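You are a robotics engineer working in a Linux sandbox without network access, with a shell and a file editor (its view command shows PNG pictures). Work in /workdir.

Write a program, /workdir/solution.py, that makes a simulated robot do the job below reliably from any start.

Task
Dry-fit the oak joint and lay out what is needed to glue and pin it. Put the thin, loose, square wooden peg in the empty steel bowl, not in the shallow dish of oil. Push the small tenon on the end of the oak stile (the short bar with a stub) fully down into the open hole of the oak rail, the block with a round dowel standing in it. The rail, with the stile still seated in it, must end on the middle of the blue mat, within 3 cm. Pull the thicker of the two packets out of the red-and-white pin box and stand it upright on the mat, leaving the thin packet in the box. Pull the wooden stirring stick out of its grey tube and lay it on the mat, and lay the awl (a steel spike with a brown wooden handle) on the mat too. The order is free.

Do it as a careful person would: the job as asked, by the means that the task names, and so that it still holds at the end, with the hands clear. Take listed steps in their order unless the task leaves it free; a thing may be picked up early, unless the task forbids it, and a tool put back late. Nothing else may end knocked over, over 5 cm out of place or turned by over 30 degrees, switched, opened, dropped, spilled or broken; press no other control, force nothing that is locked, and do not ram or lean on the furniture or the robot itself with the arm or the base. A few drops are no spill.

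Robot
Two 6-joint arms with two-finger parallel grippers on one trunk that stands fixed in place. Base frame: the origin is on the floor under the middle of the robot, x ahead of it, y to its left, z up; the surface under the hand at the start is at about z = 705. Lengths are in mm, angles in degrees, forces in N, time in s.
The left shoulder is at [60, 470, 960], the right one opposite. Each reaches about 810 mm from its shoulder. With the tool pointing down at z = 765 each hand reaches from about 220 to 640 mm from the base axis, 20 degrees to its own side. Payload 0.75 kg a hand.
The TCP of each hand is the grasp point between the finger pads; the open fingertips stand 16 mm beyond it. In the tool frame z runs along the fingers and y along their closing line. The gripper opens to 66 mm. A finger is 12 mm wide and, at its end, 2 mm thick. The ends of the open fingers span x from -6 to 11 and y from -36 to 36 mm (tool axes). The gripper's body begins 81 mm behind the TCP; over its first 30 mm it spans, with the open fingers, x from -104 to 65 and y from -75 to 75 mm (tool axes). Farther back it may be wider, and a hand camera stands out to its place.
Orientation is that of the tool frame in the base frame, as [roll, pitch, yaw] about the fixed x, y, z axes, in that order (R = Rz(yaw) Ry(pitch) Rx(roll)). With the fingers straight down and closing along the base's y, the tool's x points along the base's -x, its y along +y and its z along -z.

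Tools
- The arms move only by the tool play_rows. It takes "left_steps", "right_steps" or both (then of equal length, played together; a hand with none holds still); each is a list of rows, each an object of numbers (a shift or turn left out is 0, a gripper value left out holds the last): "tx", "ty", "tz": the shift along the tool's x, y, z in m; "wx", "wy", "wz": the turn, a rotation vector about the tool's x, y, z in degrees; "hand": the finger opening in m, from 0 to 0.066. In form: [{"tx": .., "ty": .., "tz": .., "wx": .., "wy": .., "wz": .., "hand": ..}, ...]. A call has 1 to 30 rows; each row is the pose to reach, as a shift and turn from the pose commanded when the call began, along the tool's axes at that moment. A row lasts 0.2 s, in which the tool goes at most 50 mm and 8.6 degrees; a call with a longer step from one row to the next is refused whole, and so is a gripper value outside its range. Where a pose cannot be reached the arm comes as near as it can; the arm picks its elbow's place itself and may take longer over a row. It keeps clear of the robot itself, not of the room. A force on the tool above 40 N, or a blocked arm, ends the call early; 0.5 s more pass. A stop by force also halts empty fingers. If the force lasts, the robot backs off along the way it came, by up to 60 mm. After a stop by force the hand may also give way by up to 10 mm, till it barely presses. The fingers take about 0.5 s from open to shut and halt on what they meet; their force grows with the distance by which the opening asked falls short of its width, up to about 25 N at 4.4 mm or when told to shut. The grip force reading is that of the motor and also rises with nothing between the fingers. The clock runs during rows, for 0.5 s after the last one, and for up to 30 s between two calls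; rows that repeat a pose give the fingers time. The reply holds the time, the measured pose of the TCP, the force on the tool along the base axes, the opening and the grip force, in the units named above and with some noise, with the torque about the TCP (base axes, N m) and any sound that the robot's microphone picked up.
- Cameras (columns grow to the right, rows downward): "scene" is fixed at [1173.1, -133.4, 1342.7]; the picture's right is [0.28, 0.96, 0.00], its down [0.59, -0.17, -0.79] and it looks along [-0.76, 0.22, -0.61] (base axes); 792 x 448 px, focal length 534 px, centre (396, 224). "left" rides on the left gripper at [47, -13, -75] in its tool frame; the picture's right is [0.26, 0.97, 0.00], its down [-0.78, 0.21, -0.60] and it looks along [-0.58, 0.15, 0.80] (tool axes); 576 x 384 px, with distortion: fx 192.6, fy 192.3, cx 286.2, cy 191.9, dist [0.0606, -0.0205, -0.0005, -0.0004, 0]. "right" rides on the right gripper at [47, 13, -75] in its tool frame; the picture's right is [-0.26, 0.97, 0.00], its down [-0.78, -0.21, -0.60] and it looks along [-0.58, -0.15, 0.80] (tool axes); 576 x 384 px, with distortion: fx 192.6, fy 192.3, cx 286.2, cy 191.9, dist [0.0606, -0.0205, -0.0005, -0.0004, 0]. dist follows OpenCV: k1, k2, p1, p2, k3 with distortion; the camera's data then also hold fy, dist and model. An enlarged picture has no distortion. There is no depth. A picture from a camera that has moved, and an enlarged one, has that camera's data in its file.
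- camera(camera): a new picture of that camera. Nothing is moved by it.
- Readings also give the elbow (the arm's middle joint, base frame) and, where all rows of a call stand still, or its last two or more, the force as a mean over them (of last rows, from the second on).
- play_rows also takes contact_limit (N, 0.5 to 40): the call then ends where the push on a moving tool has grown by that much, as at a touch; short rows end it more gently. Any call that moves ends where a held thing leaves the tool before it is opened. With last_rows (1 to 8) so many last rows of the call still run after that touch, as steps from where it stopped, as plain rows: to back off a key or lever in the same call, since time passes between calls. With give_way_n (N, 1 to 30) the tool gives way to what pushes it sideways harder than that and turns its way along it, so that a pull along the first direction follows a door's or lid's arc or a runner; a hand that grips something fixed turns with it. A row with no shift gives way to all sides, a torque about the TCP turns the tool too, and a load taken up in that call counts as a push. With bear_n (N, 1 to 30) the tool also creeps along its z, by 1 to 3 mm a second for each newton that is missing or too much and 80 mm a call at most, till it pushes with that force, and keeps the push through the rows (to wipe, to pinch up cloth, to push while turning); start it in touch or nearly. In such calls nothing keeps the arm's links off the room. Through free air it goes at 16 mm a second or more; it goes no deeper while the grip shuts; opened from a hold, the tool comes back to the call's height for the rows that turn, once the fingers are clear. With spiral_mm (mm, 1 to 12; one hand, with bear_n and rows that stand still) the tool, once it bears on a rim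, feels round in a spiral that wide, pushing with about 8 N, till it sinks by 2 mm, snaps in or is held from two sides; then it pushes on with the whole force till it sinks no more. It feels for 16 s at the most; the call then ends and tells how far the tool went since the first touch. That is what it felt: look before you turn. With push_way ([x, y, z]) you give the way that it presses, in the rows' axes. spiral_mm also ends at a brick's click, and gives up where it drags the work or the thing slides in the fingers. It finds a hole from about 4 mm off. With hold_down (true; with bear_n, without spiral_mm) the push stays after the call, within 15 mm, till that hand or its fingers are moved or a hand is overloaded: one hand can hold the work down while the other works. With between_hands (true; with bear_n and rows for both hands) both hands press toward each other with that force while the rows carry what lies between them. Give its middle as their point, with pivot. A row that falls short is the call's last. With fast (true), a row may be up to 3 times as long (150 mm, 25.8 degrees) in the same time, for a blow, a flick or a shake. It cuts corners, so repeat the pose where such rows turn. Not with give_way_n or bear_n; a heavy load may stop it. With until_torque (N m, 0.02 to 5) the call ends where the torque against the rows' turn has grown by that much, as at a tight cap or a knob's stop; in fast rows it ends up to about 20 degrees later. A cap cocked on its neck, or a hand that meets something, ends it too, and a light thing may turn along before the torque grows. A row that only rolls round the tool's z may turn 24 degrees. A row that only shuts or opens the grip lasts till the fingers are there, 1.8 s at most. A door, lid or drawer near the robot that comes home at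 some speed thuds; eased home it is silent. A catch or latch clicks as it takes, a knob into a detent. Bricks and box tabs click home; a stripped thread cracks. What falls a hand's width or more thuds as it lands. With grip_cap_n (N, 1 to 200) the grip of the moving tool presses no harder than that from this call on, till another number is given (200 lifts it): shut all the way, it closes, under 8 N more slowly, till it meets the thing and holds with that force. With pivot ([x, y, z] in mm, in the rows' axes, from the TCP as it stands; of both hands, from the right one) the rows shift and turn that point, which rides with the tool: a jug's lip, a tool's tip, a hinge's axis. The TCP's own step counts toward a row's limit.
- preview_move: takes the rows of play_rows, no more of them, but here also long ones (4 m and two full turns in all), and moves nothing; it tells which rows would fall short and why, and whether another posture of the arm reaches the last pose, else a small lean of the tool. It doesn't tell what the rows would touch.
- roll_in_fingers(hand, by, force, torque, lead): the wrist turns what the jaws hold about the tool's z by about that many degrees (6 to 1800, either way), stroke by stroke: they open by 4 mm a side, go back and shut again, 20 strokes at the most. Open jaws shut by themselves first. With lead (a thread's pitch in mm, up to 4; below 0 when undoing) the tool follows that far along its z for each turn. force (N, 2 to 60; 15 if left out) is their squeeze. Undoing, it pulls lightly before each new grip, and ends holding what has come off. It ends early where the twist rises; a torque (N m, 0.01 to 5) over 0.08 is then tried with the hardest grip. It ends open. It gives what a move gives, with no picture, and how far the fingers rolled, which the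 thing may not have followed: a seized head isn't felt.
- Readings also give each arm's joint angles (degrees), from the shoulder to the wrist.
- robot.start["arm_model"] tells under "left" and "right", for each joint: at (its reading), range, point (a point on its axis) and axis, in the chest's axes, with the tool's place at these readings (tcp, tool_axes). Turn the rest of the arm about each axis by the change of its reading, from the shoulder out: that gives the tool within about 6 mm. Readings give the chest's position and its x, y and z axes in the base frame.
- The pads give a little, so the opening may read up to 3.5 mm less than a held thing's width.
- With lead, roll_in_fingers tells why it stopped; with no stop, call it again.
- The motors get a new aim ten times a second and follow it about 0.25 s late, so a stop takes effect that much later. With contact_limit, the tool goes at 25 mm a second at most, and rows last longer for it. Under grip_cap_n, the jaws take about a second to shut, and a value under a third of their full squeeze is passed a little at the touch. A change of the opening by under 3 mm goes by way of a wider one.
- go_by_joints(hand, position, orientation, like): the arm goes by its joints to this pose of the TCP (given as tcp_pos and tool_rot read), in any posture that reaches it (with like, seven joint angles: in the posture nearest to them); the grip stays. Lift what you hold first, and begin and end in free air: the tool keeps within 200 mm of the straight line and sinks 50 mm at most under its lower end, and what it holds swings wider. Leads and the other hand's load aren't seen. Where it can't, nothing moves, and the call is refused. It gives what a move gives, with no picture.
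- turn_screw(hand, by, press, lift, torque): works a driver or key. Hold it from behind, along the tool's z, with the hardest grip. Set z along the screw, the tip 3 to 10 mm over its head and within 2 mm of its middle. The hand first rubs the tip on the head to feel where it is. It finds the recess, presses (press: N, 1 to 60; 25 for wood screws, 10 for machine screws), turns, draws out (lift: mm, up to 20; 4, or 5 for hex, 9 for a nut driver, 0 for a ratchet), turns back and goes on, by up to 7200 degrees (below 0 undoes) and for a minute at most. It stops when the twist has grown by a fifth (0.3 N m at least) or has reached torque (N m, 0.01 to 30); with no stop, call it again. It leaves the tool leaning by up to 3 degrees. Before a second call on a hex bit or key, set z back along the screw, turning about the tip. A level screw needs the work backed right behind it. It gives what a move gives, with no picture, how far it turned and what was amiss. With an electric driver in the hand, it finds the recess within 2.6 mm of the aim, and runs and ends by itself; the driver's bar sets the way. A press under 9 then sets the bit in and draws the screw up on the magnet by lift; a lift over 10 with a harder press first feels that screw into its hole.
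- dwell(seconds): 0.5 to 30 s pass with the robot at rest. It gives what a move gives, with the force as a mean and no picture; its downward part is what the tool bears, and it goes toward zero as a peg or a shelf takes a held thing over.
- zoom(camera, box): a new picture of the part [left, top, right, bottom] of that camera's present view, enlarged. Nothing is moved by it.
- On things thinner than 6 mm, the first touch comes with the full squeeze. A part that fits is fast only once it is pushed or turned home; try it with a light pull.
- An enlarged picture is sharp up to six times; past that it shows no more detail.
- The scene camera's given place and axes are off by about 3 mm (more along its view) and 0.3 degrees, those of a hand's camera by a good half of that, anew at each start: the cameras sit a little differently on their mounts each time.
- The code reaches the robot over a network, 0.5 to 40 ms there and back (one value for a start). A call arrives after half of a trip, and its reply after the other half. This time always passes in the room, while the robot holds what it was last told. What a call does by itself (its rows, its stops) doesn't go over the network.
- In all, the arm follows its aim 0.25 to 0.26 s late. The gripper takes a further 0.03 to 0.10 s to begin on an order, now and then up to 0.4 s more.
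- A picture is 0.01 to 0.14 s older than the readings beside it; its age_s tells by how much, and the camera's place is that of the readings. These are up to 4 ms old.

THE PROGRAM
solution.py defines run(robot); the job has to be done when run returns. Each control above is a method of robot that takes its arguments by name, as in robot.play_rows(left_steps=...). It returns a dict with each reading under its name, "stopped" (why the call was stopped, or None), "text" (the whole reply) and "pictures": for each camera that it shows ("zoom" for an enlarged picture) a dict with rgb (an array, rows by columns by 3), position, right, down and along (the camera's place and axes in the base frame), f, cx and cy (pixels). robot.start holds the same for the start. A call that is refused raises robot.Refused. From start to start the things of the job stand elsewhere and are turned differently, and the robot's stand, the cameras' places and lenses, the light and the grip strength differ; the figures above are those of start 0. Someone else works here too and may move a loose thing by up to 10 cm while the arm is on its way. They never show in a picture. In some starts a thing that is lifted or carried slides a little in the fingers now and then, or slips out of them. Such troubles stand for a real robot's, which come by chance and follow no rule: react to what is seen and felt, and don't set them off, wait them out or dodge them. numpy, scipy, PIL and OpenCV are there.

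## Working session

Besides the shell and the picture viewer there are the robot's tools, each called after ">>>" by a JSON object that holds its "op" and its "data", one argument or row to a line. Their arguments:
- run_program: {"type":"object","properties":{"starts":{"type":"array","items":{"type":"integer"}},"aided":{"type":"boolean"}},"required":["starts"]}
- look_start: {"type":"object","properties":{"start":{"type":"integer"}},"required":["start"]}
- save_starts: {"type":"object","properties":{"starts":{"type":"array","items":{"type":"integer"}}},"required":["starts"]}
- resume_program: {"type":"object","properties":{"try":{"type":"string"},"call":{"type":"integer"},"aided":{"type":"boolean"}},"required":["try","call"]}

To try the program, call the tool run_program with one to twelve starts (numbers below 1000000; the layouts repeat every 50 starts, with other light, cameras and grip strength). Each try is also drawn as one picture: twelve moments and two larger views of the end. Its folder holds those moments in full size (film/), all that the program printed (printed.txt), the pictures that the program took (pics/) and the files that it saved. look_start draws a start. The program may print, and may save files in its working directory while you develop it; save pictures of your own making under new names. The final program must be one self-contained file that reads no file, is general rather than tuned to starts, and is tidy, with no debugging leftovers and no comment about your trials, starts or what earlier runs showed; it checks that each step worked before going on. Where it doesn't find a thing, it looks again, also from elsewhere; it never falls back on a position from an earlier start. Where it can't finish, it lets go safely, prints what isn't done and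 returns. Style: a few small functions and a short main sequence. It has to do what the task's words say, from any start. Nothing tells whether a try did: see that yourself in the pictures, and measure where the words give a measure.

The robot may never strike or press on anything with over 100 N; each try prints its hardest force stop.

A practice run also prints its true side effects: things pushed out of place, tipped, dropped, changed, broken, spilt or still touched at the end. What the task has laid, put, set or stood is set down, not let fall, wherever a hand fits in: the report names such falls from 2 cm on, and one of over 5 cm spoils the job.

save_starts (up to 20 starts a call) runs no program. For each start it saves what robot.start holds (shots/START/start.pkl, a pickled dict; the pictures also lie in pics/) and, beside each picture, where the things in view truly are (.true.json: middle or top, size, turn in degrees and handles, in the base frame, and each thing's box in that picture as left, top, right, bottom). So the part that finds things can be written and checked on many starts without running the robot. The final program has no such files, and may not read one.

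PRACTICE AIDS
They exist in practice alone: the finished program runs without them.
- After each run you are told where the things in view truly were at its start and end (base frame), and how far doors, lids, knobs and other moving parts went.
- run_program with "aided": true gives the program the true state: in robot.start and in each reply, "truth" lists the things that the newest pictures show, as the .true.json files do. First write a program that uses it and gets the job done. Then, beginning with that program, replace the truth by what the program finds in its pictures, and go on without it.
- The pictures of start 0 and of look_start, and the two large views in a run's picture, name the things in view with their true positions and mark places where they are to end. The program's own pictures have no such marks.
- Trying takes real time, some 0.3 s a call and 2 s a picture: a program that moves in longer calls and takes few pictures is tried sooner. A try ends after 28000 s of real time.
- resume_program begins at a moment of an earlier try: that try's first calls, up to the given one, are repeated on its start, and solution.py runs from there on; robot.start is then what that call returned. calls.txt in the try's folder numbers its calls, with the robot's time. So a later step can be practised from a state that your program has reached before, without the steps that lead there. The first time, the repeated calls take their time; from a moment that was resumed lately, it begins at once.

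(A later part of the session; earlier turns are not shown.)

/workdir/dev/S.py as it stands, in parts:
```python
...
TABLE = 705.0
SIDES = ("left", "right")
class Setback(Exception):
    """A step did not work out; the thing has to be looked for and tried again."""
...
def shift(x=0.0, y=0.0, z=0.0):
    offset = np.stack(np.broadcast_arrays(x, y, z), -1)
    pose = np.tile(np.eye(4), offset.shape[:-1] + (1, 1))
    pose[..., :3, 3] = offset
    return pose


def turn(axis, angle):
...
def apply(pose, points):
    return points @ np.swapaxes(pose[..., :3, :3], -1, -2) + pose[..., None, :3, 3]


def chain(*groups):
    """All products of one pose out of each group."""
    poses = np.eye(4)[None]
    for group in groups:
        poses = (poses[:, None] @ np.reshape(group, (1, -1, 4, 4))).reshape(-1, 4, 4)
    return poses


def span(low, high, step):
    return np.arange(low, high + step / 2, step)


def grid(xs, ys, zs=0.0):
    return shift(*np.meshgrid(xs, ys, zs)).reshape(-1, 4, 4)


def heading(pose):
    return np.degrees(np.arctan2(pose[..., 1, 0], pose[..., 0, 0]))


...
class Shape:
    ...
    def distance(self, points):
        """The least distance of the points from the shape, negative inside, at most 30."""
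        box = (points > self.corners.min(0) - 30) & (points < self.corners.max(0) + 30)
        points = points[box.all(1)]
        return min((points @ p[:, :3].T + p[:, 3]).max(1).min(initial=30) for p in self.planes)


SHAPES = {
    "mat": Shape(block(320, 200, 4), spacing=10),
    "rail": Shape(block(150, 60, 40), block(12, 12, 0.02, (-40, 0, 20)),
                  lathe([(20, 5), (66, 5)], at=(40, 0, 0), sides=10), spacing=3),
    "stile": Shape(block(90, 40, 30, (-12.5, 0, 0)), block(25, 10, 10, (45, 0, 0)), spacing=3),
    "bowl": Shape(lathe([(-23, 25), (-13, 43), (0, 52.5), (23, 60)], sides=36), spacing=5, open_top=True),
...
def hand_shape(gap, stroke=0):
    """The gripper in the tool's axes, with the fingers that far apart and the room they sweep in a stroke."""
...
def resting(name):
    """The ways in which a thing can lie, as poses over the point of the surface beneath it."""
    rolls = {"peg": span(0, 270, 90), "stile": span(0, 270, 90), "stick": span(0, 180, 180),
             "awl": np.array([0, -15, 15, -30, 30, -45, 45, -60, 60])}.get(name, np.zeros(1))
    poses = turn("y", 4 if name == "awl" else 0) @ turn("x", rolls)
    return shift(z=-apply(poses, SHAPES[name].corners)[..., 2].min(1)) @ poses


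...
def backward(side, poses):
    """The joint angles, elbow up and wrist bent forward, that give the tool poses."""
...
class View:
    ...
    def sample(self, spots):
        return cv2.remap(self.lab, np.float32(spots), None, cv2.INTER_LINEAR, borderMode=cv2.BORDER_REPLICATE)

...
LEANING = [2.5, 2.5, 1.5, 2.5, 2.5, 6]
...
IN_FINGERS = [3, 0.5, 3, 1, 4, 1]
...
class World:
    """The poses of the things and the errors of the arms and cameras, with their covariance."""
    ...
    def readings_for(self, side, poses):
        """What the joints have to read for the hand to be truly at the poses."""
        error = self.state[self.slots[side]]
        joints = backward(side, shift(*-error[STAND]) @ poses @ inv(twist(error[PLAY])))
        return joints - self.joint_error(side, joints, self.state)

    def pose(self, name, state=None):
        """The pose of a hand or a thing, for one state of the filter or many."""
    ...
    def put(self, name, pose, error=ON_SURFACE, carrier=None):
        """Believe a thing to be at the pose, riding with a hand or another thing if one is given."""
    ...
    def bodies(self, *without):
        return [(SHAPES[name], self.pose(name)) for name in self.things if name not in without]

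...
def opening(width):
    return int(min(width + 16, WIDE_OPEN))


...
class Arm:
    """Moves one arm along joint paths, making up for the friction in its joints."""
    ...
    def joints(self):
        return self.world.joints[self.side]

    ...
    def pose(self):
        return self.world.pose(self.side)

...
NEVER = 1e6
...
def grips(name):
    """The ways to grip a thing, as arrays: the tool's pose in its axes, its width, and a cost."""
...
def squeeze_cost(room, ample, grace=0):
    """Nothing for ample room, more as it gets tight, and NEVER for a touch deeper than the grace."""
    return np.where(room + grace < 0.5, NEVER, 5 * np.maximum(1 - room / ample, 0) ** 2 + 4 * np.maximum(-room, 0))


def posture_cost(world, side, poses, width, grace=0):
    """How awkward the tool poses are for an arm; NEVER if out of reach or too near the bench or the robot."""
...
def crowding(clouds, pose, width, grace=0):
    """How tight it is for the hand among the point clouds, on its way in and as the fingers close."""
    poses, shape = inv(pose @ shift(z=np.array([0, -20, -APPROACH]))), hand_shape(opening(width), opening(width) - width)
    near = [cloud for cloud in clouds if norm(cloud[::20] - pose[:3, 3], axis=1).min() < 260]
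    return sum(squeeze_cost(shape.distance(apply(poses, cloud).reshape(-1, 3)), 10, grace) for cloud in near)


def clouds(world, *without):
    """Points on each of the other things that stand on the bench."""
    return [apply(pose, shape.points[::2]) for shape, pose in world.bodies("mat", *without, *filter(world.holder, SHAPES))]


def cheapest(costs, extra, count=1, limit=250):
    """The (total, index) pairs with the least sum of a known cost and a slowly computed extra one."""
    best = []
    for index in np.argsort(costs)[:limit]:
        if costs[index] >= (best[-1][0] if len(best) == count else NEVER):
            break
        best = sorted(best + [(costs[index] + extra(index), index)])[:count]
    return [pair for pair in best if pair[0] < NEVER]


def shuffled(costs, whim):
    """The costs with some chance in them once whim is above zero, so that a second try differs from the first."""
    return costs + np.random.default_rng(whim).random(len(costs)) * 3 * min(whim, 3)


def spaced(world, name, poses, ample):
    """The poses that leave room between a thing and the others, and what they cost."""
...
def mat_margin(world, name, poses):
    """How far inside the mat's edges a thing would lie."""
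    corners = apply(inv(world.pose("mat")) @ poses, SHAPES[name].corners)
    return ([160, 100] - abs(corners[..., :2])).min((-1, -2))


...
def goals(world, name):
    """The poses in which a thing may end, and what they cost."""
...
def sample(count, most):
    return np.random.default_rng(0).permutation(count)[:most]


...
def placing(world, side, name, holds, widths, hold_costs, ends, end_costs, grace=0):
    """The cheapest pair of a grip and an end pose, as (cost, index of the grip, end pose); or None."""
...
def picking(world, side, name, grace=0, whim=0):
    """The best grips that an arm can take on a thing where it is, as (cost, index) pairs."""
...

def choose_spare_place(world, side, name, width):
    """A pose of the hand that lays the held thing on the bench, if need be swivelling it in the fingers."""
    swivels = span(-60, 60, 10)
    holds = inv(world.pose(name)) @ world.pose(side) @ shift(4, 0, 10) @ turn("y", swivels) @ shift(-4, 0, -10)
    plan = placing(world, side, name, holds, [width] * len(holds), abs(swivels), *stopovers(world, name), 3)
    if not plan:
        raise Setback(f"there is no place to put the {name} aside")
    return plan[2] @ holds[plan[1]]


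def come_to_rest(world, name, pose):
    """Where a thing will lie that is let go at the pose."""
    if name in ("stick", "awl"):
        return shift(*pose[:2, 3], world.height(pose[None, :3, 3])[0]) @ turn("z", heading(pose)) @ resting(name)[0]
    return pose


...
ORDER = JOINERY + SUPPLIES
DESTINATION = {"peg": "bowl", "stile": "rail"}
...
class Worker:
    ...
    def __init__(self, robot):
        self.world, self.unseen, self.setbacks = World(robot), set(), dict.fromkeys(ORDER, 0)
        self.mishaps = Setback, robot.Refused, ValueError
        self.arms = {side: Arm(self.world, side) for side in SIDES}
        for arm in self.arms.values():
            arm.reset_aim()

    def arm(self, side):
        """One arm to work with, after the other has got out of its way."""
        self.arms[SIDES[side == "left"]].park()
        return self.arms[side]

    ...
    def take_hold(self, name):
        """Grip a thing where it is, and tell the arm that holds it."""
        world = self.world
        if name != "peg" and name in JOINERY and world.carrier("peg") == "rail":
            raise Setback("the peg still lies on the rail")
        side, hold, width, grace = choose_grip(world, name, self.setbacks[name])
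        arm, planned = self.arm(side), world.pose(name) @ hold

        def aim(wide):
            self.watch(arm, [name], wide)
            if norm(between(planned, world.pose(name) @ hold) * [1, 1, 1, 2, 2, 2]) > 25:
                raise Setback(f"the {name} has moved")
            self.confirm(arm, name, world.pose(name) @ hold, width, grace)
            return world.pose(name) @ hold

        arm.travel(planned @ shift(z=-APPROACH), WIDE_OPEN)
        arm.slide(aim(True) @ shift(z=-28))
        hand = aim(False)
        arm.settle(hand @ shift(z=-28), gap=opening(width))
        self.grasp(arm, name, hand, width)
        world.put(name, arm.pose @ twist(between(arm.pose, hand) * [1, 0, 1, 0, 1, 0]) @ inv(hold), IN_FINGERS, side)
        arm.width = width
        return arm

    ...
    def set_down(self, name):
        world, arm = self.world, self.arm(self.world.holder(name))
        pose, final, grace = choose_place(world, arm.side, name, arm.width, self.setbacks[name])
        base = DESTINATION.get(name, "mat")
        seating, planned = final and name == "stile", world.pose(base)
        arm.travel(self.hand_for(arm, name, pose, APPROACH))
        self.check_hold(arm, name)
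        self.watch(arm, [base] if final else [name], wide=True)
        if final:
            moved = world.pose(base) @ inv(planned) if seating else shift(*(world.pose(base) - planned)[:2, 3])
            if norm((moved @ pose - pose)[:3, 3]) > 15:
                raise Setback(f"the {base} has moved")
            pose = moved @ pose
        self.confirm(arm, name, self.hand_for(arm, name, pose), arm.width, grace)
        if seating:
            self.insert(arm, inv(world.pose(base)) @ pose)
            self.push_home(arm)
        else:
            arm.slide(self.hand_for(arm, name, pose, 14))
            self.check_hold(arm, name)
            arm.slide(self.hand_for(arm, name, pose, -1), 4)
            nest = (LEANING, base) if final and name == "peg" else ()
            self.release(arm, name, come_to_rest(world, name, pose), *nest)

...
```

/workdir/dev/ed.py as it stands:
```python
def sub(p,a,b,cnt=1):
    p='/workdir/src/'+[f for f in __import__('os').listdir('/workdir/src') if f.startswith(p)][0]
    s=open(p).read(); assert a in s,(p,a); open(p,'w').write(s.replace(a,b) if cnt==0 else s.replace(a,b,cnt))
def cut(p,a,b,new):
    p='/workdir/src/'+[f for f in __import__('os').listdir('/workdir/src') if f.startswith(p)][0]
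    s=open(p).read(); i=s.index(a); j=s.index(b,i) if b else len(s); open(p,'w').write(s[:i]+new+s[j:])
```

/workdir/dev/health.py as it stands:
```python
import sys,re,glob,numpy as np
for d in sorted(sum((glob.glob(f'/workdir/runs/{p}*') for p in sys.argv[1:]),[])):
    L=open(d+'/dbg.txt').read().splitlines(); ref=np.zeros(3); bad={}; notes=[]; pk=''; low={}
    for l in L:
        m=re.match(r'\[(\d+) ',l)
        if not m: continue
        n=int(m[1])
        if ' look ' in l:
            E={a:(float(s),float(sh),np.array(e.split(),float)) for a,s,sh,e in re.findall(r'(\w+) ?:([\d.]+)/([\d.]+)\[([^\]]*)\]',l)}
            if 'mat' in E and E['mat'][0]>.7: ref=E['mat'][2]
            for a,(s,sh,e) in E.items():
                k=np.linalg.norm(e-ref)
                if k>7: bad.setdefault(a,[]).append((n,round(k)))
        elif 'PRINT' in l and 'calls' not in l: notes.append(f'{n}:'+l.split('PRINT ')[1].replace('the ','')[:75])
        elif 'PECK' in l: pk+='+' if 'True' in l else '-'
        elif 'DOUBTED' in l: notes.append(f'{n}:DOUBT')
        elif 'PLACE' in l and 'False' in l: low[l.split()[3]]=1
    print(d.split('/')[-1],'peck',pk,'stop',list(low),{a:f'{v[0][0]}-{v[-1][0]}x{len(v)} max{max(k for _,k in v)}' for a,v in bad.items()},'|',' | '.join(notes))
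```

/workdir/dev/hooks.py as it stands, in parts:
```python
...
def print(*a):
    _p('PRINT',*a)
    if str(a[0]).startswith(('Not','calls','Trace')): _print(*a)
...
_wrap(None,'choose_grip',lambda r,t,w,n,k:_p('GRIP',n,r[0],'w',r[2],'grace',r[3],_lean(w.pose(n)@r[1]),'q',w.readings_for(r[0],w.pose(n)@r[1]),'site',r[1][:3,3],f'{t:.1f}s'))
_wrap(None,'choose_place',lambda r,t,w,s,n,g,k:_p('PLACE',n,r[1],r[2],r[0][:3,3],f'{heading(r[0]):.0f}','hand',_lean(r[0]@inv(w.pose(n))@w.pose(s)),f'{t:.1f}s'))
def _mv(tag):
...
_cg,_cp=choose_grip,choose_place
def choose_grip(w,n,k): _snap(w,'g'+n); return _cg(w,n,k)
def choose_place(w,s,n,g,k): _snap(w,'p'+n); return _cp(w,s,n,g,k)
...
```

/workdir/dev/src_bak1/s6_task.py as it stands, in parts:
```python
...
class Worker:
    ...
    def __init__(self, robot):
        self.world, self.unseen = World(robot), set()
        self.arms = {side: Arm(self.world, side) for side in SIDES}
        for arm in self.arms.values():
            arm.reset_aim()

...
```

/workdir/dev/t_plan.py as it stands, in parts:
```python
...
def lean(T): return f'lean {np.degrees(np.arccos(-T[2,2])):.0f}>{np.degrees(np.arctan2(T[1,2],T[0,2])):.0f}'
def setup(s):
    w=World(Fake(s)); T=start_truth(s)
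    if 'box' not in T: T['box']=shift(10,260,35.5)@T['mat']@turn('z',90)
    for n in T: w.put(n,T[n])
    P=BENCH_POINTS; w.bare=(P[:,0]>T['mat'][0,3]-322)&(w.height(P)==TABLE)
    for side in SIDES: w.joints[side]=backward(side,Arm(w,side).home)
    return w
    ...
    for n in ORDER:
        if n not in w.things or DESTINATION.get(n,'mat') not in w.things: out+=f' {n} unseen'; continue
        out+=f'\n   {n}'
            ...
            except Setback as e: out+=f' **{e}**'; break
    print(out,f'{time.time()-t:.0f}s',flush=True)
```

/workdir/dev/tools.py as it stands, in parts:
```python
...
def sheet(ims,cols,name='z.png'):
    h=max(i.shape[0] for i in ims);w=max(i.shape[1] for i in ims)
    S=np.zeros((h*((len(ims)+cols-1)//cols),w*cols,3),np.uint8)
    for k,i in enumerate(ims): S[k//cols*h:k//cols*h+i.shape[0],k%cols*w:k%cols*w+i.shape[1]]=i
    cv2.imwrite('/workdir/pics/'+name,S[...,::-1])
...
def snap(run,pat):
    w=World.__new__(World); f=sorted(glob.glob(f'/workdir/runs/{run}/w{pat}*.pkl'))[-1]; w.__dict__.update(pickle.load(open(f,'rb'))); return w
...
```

```bash
cd /workdir/dev; export OMP_NUM_THREADS=1 OPENBLAS_NUM_THREADS=1; python3 health.py 023 | cut -c1-900; for s in 50 58; do echo; grep -E "GRIP (awl|stick)|PLACE (awl|stick)|PRINT|INDUCED" ../runs/023_start$s/dbg.txt | sed 's/  */ /g' | cut -c1-150 | tail -n +12 | head -34; done
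```

```text
023_start50 peck -+ stop ['stick', 'awl'] {'awl': '401-448x11 max9'} | 36:peg has slipped out of fingers | 93:rail has slipped out of fingers | 144:stile has slipped out of fingers | 231:packet has slipped out of fingers | 285:stick has slipped out of fingers | 376:awl has slipped out of fingers
023_start52 peck + stop ['stick', 'awl'] {} | 35:peg has slipped out of fingers | 90:rail has slipped out of fingers | 146:stile has slipped out of fingers | 239:packet has slipped out of fingers | 295:stick has slipped out of fingers | 382:awl has slipped out of fingers
023_start55 peck --+ stop ['stick', 'awl'] {'rail': '105-105x3 max76'} | 38:peg has slipped out of fingers | 94:rail has slipped out of fingers | 105:rail has moved | 172:stile has slipped out of fingers | 270:packet has slipped out of fingers | 326:stick has slipped out of fingers | 415:awl has slipped out of fingers
023_start58 peck + stop ['stile', 'stick', 'awl'] {'stile': '166-166x3 max53'} | 36:peg has slipped out of fingers | 94:rail has slipped out of fingers | 155:stile has slipped out of fingers | 166:stile has moved | 282:packet has slipped out of fingers | 338:stick has slipped out of fingers | 434:awl has slipped out of fingers | 983:DOUBT | 1071:DOUBT | 1200:Not done: awl

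[292 552s] GRIP stick left w 16 grace 0 [582.6 237.5 725.3] lean 15 toward -1 x 179 q [26.2 54.3 70.1 -9.2 42.5 31.7] site [ 0.5 -0. 17.3] 0.7s
[306 585s] PLACE stick False 1 [290. -90. 708.] 90 hand [290.1 -91.4 726.3] lean 15 toward -90 x 90 0.4s
[322 613s] GRIP stick right w 16 grace 0 [ 291.8 -165.2 724.2] lean 8 toward 90 x -90 q [ 51. 32.8 117.1 8.9 25. -50.8] site [-73.1 0. 16.3] 0.4s
[343 646s] PLACE stick True 1 [ 580.7 -249.4 716. ] 30 hand [ 517.2 -285.9 731.5] lean 8 toward 31 x -150 0.1s
[359 672s] GRIP awl left w 37 grace 0 [694.2 305.5 736.3] lean 28 toward -27 x 97 q [ 12.6 63. 53.1 11.3 36.9 -73.9] site [-46.4 -5.3 12.9] 2.4s
[374 704s] INDUCED awl
[376 707s] PRINT the awl has slipped out of the fingers
[384 716s] GRIP awl left w 37 grace 0 [699.2 307.2 733.8] lean 29 toward -34 x -90 q [11.2 65.4 48.6 16.7 40.7 94.8] site [-53.8 -4.2 10. ] 1.1s
[397 750s] PLACE awl False 1 [ 320. -150. 720.1] -90 hand [318.5 -97.5 734.3] lean 20 toward -69 x -93 0.9s
[413 780s] GRIP awl right w 37 grace 0 [ 321.7 -104. 729.6] lean 20 toward 111 x -92 q [ 47.2 39.3 103.8 32.6 33.2 -72.4] site [-47.5 0.8 6.2] 0.7s
[432 824s] PLACE awl True 1 [ 600. -289.5 724.1] -165 hand [ 647.7 -277.7 734.3] lean 21 toward 35 x -167 0.4s
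[455 866s] PRINT calls 455 sim 865.5 cpu 415

[338 636s] PRINT the stick has slipped out of the fingers
[345 643s] GRIP stick left w 16 grace 0 [532.7 168.2 725.3] lean 15 toward -8 x 172 q [ 37.7 53.5 72.9 -18.2 42.3 33.2] site [ 0.5 -0. 17.3] 0.6s
[362 676s] PLACE stick False 3 [380. 0. 708.] 90 hand [379.9 0.1 723.7] lean 15 toward -89 x 90 0.7s
[377 702s] GRIP stick right w 16 grace 0 [382.2 -0.3 724.1] lean 8 toward 90 x -90 q [ 53.6 58.7 59.9 6.3 56.4 -41.6] site [ 1.9 0. 16.3] 0.5s
[397 734s] PLACE stick True 1 [ 529.8 -322.5 716. ] 15 hand [ 530.5 -322.4 731. ] lean 7 toward 17 x -165 0.1s
[413 761s] GRIP awl left w 37 grace 0 [605.7 310.4 727.8] lean 8 toward -13 x 101 q [ 19.3 57.3 63.1 -8.6 53. -62.8] site [-31.7 -0.7 5.2] 2.6s
[432 796s] INDUCED awl
[434 798s] PRINT the awl has slipped out of the fingers
[442 807s] GRIP awl left w 37 grace 0 [605.3 310.9 728.5] lean 13 toward -45 x 100 q [ 16.7 55.3 67.9 1.5 47.4 -72.1] site [-32.5 -0.8 6.2] 1.3s
[455 835s] PLACE awl False 1 [320. -90. 720.1] -60 hand [306. -64.5 727.5] lean 13 toward -93 x 122 1.0s
[471 864s] GRIP awl right w 37 grace 0 [306.1 -67.1 726.2] lean 4 toward 119 x 119 q [ 56.5 44.3 89.8 6. 45.1 111.1] site [-31. 0. 4.] 2.9s
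[487 904s] PLACE awl False 1 [ 320. -120. 720.1] 60 hand [ 304.1 -147.4 725.4] lean 4 toward -120 x -120 1.2s
[503 937s] GRIP awl right w 37 grace 0 [ 305.4 -144.2 726.2] lean 4 toward -120 x -120 q [ 52.7 38.7 102. 0.1 44.1 -9.2] site [-31. 0. 4.] 3.0s
[520 966s] PLACE awl False 1 [ 320. -150. 720.1] 30 hand [ 293.2 -165.5 724.1] lean 4 toward -150 x -150 1.1s
[535 993s] GRIP awl right w 37 grace 0 [ 294.8 -163.8 726.2] lean 4 toward -150 x -150 q [ 51.2 36.1 107.9 3.1 40.6 16.9] site [-31. 0. 4.] 2.7s
[550 1019s] PLACE awl False 1 [ 320. -120. 720.1] 90 hand [ 319.9 -149.1 724.7] lean 4 toward -90 x -90 1.1s
[565 1048s] GRIP awl right w 37 grace 0 [ 321.6 -148.7 726.2] lean 4 toward -90 x -90 q [ 51.5 39.2 101. -2.9 43.8 -38.1] site [-31. 0. 4.] 2.8s
[583 1075s] PLACE awl False 1 [ 320. -120. 720.1] 90 hand [ 320. -152. 723.7] lean 4 toward -90 x -90 1.1s
[598 1101s] GRIP awl right w 37 grace 0 [ 319.8 -149.6 726.2] lean 4 toward -90 x -90 q [ 51.6 38.9 101.5 -2.9 43.5 -38.2] site [-31. 0. 4.] 2.8s
[615 1127s] PLACE awl False 1 [ 320. -120. 720.1] 90 hand [ 319.8 -149.9 727.5] lean 4 toward -90 x -90 1.1s
[630 1153s] GRIP awl right w 37 grace 0 [ 321. -150.4 726.2] lean 4 toward -90 x -90 q [ 51.4 39. 101.4 -2.9 43.5 -38.3] site [-31. 0. 4.] 2.9s
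[643 1177s] PLACE awl False 1 [ 320. -120. 720.1] 90 hand [ 320. -149.5 725.5] lean 4 toward -90 x -91 1.2s
[658 1203s] GRIP awl right w 37 grace 0 [ 321.3 -151. 726.2] lean 4 toward -90 x -90 q [ 51.4 38.9 101.6 -2.9 43.5 -38.5] site [-31. 0. 4.] 2.8s
[686 1261s] GRIP awl right w 37 grace 0 [ 304.9 -176.9 726.3] lean 4 toward -121 x -121 q [ 49.8 35.7 108.6 -0. 40.5 -11. ] site [-31. 0. 4.] 2.8s
[701 1295s] PLACE awl False 1 [ 320. -120. 720.1] 90 hand [ 320.1 -151.7 723.9] lean 4 toward -90 x -90 1.2s
[716 1322s] GRIP awl right w 37 grace 0 [ 320.8 -150.2 726.2] lean 4 toward -90 x -90 q [ 51.5 38.9 101.4 -2.9 43.6 -38.3] site [-31. 0. 4.] 2.8s
[733 1348s] PLACE awl False 1 [ 320. -120. 720.1] 60 hand [ 304.1 -147.2 724.4] lean 5 toward -120 x -120 1.1s
[748 1375s] GRIP awl right w 37 grace 0 [ 305.6 -146.1 726.2] lean 4 toward -121 x -121 q [ 52.5 38.6 102.3 0.2 43.9 -8.8] site [-31. 0. 4.] 2.8s
[764 1403s] PLACE awl False 1 [ 320. -120. 720.1] 60 hand [ 305.2 -145.8 724. ] lean 4 toward -120 x -120 1.1s
[779 1429s] GRIP awl right w 37 grace 0 [ 305.3 -145.2 726.2] lean 4 toward -120 x -120 q [ 52.6 38.6 102.1 0.1 43.9 -9.2] site [-31. 0. 4.] 2.8s
[792 1453s] PLACE awl False 1 [ 320. -120. 720.1] 60 hand [ 305.2 -145.8 723.2] lean 4 toward -120 x -120 1.2s
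[807 1480s] GRIP awl right w 37 grace 0 [ 306.4 -143.9 726.2] lean 4 toward -120 x -120 q [ 52.6 38.8 101.7 0.1 44.1 -9.4] site [-31. 0. 4.] 3.1s
[824 1509s] PLACE awl False 1 [ 320. -120. 720.1] 60 hand [ 304. -147.7 723.9] lean 4 toward -120 x -120 1.2s
[839 1536s] GRIP awl right w 37 grace 0 [ 305.6 -146.4 726.2] lean 4 toward -120 x -120 q [ 52.5 38.6 102.4 0.1 43.8 -9.5] site [-31. 0. 4.] 3.1s
```

```bash
cd /workdir/dev; export OMP_NUM_THREADS=1 OPENBLAS_NUM_THREADS=1; cat > top.py <<'E'
from tools import *
def top(w,extra=(),k=1.3):
    m=w.pose('mat')[:2,3]; im=np.full((int(330*k),int(440*k),3),235,np.uint8)
    f=lambda P:np.int32(np.c_[220-(P[:,1]-m[1]),165-(P[:,0]-m[0])]*k)
    for sh,T in w.bodies():
        cv2.polylines(im,[cv2.convexHull(f(apply(T,sh.corners)))],True,(0,0,0))
    for P,c in extra: cv2.polylines(im,[cv2.convexHull(f(P))],True,c)
    return im
E
cat > d33.py <<'E'
from top import *
w=snap('023_start58','471_g'); name='awl'
ends,costs=goals(w,name); print(len(ends),(costs<NEVER).sum(),np.sort(costs)[:5])
holds,widths,hc=grips(name); print(len(holds),[(x,(widths==x).sum()) for x in np.unique(widths)])
for side in SIDES:
  for width in np.unique(widths):
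    H=holds[widths==width]; some=sample(len(ends),150000//len(H)); hands=(ends[some,None]@H)
    pc=posture_cost(w,side,hands,width)+costs[some,None]+hc[widths==width]; o=clouds(w,name); hands=hands.reshape(-1,4,4)
    idx=np.argsort(pc.ravel())[:min(3000,(pc<NEVER).sum())]; cr=np.array([crowding(o,hands[k],width) for k in idx])
    ok=np.flatnonzero(cr<NEVER); print(side,width,len(some),(pc<NEVER).sum(),'free',len(ok),ok[:3],(pc.ravel()[idx]+cr)[ok].min() if len(ok) else '')
ims=[top(w,[(apply(e,SHAPES[name].corners),(255,0,0)) for e in ends[np.argsort(costs)[:400:20]]])]
w=snap('023_start50','432_p'); ims.append(top(w))
w=snap('021_start73','426_p'); ims.append(top(w))
sheet(ims,3)
E
python3 d33.py
```

```text
387 387 [4.1 4.1 4.1 4.1 4.1]
4577 [(np.int64(5), np.int64(1622)), (np.int64(15), np.int64(1326)), (np.int64(37), np.int64(1629))]
left 5 92 0 free 0 [] 
left 15 113 0 free 0 [] 
left 37 92 0 free 0 [] 
right 5 92 29138 free 601 [73 74 78] 19.937341306400192
right 15 113 21460 free 257 [232 268 271] 14.69759918374478
right 37 92 14661 free 131 [384 385 685] 11.900621518733907
```

View /workdir/pics/z.png

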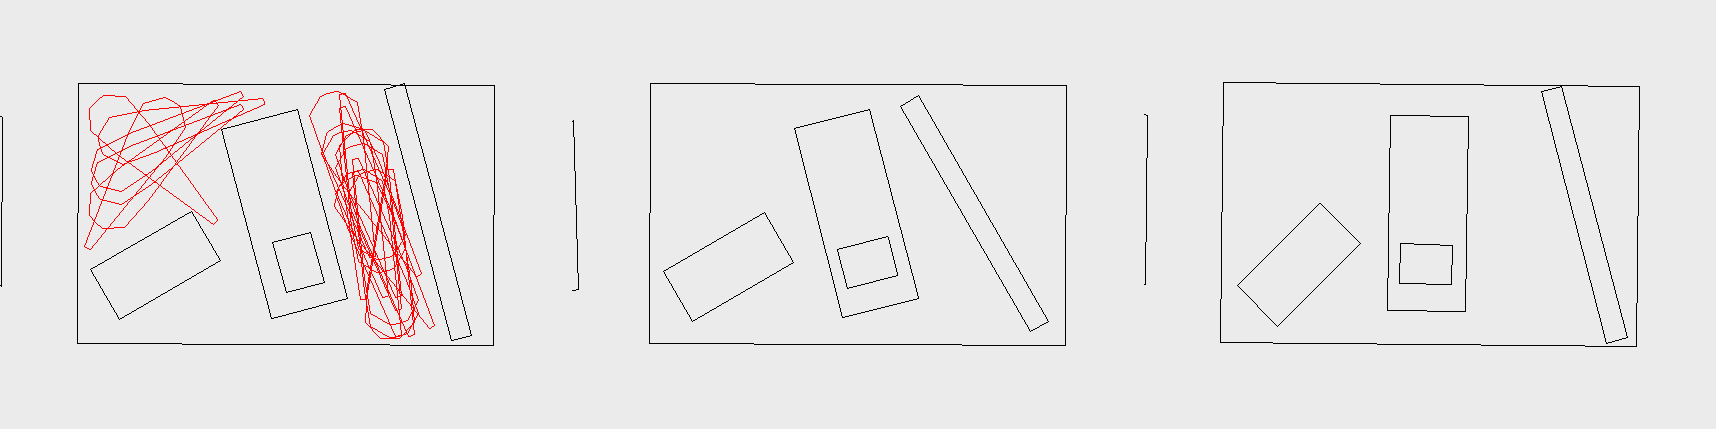

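```bash
cd /workdir/dev; export OMP_NUM_THREADS=1 OPENBLAS_NUM_THREADS=1; cat > e_tmp.py <<'E'
from ed import *
sub('s5','def cheapest(costs, extra, count=1, limit=250):','def cheapest(costs, extra, count=1, limit=2000):')
cut('s5','def choose_grip(','def choose_spare_place','''def choices(graces, urgent):
    """The pairs of a grace and a kind of place, to try in turn; when urgent, any goal comes before a stopover."""
    return sorted(product(graces, (goals, stopovers)), key=lambda pair: urgent and pair[1] is stopovers)


def choose_grip(world, name, whim=0, urgent=False):
    """The arm, the grip, the thing's width there and the grace needed, to take it to its goal or a stopover."""
    holds, widths, _ = grips(name)
    for grace, targets in choices((0, 2, 4), urgent):
        ends, plans = targets(world, name), []
        for side in SIDES:
            picks = picking(world, side, name, grace, whim)
            if picks:
                costs, chosen = (np.array(column) for column in zip(*picks))
                plan = placing(world, side, name, holds[chosen], widths[chosen], costs, *ends, grace)
                plans += [(plan[0], side, chosen[plan[1]])] if plan else []
        if plans:
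            _, side, index = min(plans)
            return side, holds[index], widths[index], grace
    raise Setback(f"no arm can take the {name}")


def choose_place(world, side, name, width, whim=0, urgent=False):
    """Where to set down the held thing, whether that is its goal, and the grace needed."""
    hold = inv(world.pose(name)) @ world.pose(side)
    for grace, targets in choices((1, 3), urgent):
        ends, costs = targets(world, name)
        plan = placing(world, side, name, hold[None], [width], 0, ends, shuffled(costs, whim), grace)
        if plan:
            return plan[2], targets is goals, grace
    raise Setback(f"there is no place to set down the {name}")


''')
sub('s6','''        self.world, self.unseen, self.setbacks = World(robot), set(), dict.fromkeys(ORDER, 0)
''','''        self.world, self.unseen = World(robot), set()
        self.setbacks, self.stops = dict.fromkeys(ORDER, 0), dict.fromkeys(ORDER, 0)
''')
sub('s6','choose_grip(world, name, self.setbacks[name])','choose_grip(world, name, self.setbacks[name], self.stops[name] > 1)')
sub('s6','choose_place(world, arm.side, name, arm.width, self.setbacks[name])','choose_place(world, arm.side, name, arm.width, self.setbacks[name], self.stops[name] > 1)')
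sub('s6','''            nest = (LEANING, base)''','''            self.stops[name] += not final
            nest = (LEANING, base)''')
E
python3 e_tmp.py; sed -i 's/lambda r,t,w,n,k:_p(.GRIP/lambda r,t,w,n,*k:_p('"'"'GRIP/; s/lambda r,t,w,s,n,g,k:/lambda r,t,w,s,n,g,*k:/; s/def choose_grip(w,n,k): \(.*\)_cg(w,n,k)/def choose_grip(w,n,*k): \1_cg(w,n,*k)/; s/def choose_place(w,s,n,g,k): \(.*\)_cp(w,s,n,g,k)/def choose_place(w,s,n,g,*k): \1_cp(w,s,n,g,*k)/' hooks.py; grep -n "choose_" hooks.py | cut -c1-110
cat > t_pack.py <<'E'
from top import *
from t_plan import setup
import sys,S
var=sys.argv[1]; order=list(ORDER)
if 'C' in var: order[-2:]=['awl','stick']
if 'B' in var:
    g0=S.goals
    def goals(world,name):
        if name not in('stick',): return g0(world,name)
        top = shift(*world.pose("mat")[:2, 3], TABLE + 4) @ turn("z", heading(world.pose("mat")))
        poses = chain(top, grid(span(-140, 140, 10), span(-80, 80, 10)), turn("z", span(0, 345, 15)))
        poses, costs = spaced(world, name, poses[mat_margin(world, name, poses) > -3], 35)
        P=apply(inv(top),poses[:,:3,3])
        costs += squeeze_cost(mat_margin(world, name, poses) + 8, 14) + 8-abs(P[:,0])/18+squeeze_cost(160-abs(P[:,0])-8,18)
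        drops = np.array([0, 4, 8]); rests = chain(shift(z=drops), resting(name))
        return chain(poses, rests), (costs[:, None] + np.repeat(drops / 4, len(resting(name)))).ravel()
    S.goals=goals
rng=np.random.default_rng(1); ims=[]
for s in map(int,sys.argv[2:]):
    w=setup(s); t=time.time(); out=f'{s}:'
    for n in order:
        if n not in w.things or DESTINATION.get(n,'mat') not in w.things: out+=f' {n} unseen'; continue
        for k in range(4):
            try:
                side,hold,width,gr=choose_grip(w,n,0,k>1); H=w.pose(n)@hold
                w.joints[side]=w.readings_for(side,H); w.put(n,w.pose(n),IN_FINGERS,side)
                pose,final,g2=choose_place(w,side,n,width,0,k>1)
                if final and n in('stick','awl'):
                    o=clouds(w,n); room=min(hand_shape(opening(width)).distance(apply(inv(pose@hold),c)) for c in o)
                    out+=f' | {n} {k} {"GRACE " if gr or g2>1 else ""}w{width} {lean(pose@hold)} room {room:.0f} margin {mat_margin(w,n,pose):.0f} pc {posture_cost(w,side,(pose@hold)[None],width)[0]:.1f}'
                pose=come_to_rest(w,n,pose)
                if n!='stile' or not final: pose=shift(*rng.normal(size=2)*2)@pose@turn('z',rng.normal()*1.5)
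                w.put(n,pose); w.joints[side]=backward(side,Arm(w,side).home)
                if final: break
            except Setback as e: out+=f' **{e}**'; break
        else: out+=f' **{n} loops**'
    print(out,f'{time.time()-t:.0f}s',flush=True); im=top(w,k=.7); cv2.putText(im,str(s),(3,14),0,.5,(255,0,0)); ims.append(im)
sheet(ims,5,f'pack{var}.png')
E
L="0 2 3 5 8 11 14 17 22 23 26 28 30 33 37"; (python3 t_pack.py B $L > /tmp/pB.txt &  python3 t_pack.py C $L > /tmp/pC.txt; wait); cat /tmp/pB.txt; echo; cat /tmp/pC.txt; python3 -c "
import cv2,numpy as np
cv2.imwrite('/workdir/pics/z.png',np.vstack([cv2.imread('/workdir/pics/pack%s.png'%v) for v in 'BC']))"
```

```text
44:_wrap(None,'choose_grip',lambda r,t,w,n,*k:_p('GRIP',n,r[0],'w',r[2],'grace',r[3],_lean(w.pose(n)@r[1]),'q'
45:_wrap(None,'choose_place',lambda r,t,w,s,n,g,*k:_p('PLACE',n,r[1],r[2],r[0][:3,3],f'{heading(r[0]):.0f}','h
58:_cg,_cp=choose_grip,choose_place
59:def choose_grip(w,n,*k): _snap(w,'g'+n); return _cg(w,n,*k)
60:def choose_place(w,s,n,g,*k): _snap(w,'p'+n); return _cp(w,s,n,g,*k)
0: | stick 1 w16 lean 0>-0 room 7 margin 0 pc 1.6 | awl 1 w37 lean 27>61 room 13 margin 21 pc 2.8 11s
2: | stick 1 w16 lean 15>-0 room 30 margin 0 pc 1.8 | awl 1 w37 lean 20>-6 room 7 margin 15 pc 1.4 7s
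3: | stick 1 w16 lean 8>-0 room 6 margin 0 pc 1.2 | awl 1 w37 lean 20>54 room 4 margin 21 pc 2.5 8s
5: | stick 1 w16 lean 0>-0 room 30 margin 0 pc 1.3 | awl 1 w37 lean 8>65 room 10 margin 25 pc 0.9 7s
8: | stick 1 w16 lean 0>-0 room 12 margin 0 pc 0.9 | awl 1 w37 lean 4>75 room 8 margin 11 pc 1.8 9s
11: | stick 1 w16 lean 0>-0 room 5 margin 0 pc 1.6 | awl 1 w37 lean 20>54 room 8 margin 21 pc 2.9 8s
14: | stick 1 w16 lean 8>-0 room 8 margin 0 pc 1.5 | awl 1 w37 lean 20>54 room 6 margin 21 pc 3.4 9s
17: | stick 1 w16 lean 0>-0 room 30 margin 0 pc 1.2 | awl 1 w37 lean 8>62 room 12 margin 25 pc 1.8 11s
22: | stick 1 w16 lean 15>-0 room 29 margin 0 pc 2.4 | awl 1 w37 lean 20>51 room 7 margin 40 pc 1.7 8s
23: | stick 1 w16 lean 0>-0 room 10 margin 0 pc 0.8 | awl 1 w37 lean 27>61 room 7 margin 21 pc 2.8 7s
26: | stick 1 w16 lean 0>-0 room 30 margin 0 pc 1.3 | awl 1 w37 lean 8>65 room 8 margin 15 pc 0.9 7s
28: | stick 1 w16 lean 0>-0 room 5 margin 0 pc 1.6 | awl 1 w37 lean 27>61 room 11 margin 21 pc 2.8 8s
30: | stick 1 w16 lean 0>-0 room 9 margin 0 pc 0.9 | awl 1 w37 lean 11>75 room 7 margin 11 pc 1.8 9s
33: | stick 1 w16 lean 15>-0 room 30 margin 0 pc 1.8 | awl 1 w37 lean 18>15 room 8 margin 15 pc 1.2 9s
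37: | stick 1 w16 lean 0>-0 room 30 margin 0 pc 1.3 | awl 1 w37 lean 8>65 room 7 margin 15 pc 0.9 8s

0: | awl 1 w37 lean 8>65 room 9 margin 11 pc 0.8 | stick 1 w16 lean 15>75 room 10 margin 16 pc 3.1 10s
2: | awl 1 w37 lean 8>65 room 28 margin 15 pc 1.3 | stick 1 w16 lean 23>-0 room 5 margin 0 pc 1.6 8s
3: | awl 1 w37 lean 13>33 room 8 margin 15 pc 1.1 | stick 1 w16 lean 15>75 room 1 margin 6 pc 4.1 8s
5: | awl 1 w37 lean 4>-0 room 30 margin 15 pc 0.8 | stick 1 w16 lean 0>-15 room 8 margin 1 pc 1.8 7s
8: | awl 1 w37 lean 8>65 room 11 margin 11 pc 0.8 | stick 1 w16 lean 8>-90 room 5 margin 10 pc 1.7 9s
11: | awl 1 w37 lean 8>65 room 9 margin 11 pc 0.8 | stick 1 w16 lean 15>75 room 9 margin 6 pc 3.8 8s
14: | awl 1 w37 lean 13>33 room 12 margin 11 pc 1.0 | stick 1 w16 lean 22>75 room 13 margin 6 pc 5.1 9s
17: | awl 1 w37 lean 4>-0 room 12 margin 15 pc 0.8 | stick 1 w16 lean 15>-0 room 9 margin 0 pc 1.9 9s
22: | awl 1 w37 lean 13>33 room 19 margin 15 pc 1.3 | stick 1 w16 lean 22>-0 room 3 margin 0 pc 2.7 8s
23: | awl 1 w37 lean 11>15 room 8 margin 15 pc 0.9 **stick loops** 10s
26: | awl 1 w37 lean 8>65 room 30 margin 15 pc 0.8 | stick 1 w16 lean 0>-15 room 5 margin 1 pc 1.8 8s
28: | awl 1 w37 lean 13>33 room 8 margin 15 pc 1.1 | stick 1 w16 lean 22>75 room 10 margin 6 pc 3.5 7s
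30: | awl 1 w37 lean 8>65 room 13 margin 11 pc 0.8 | stick 1 w16 lean 8>-0 room 11 margin 0 pc 1.3 8s
33: | awl 1 w37 lean 11>-0 room 26 margin 15 pc 1.2 | stick 1 w16 lean 23>-0 room 5 margin 0 pc 1.6 8s
37: | awl 1 w37 lean 8>65 room 30 margin 15 pc 0.8 | stick 1 w16 lean 0>-15 room 5 margin 1 pc 1.8 7s
```

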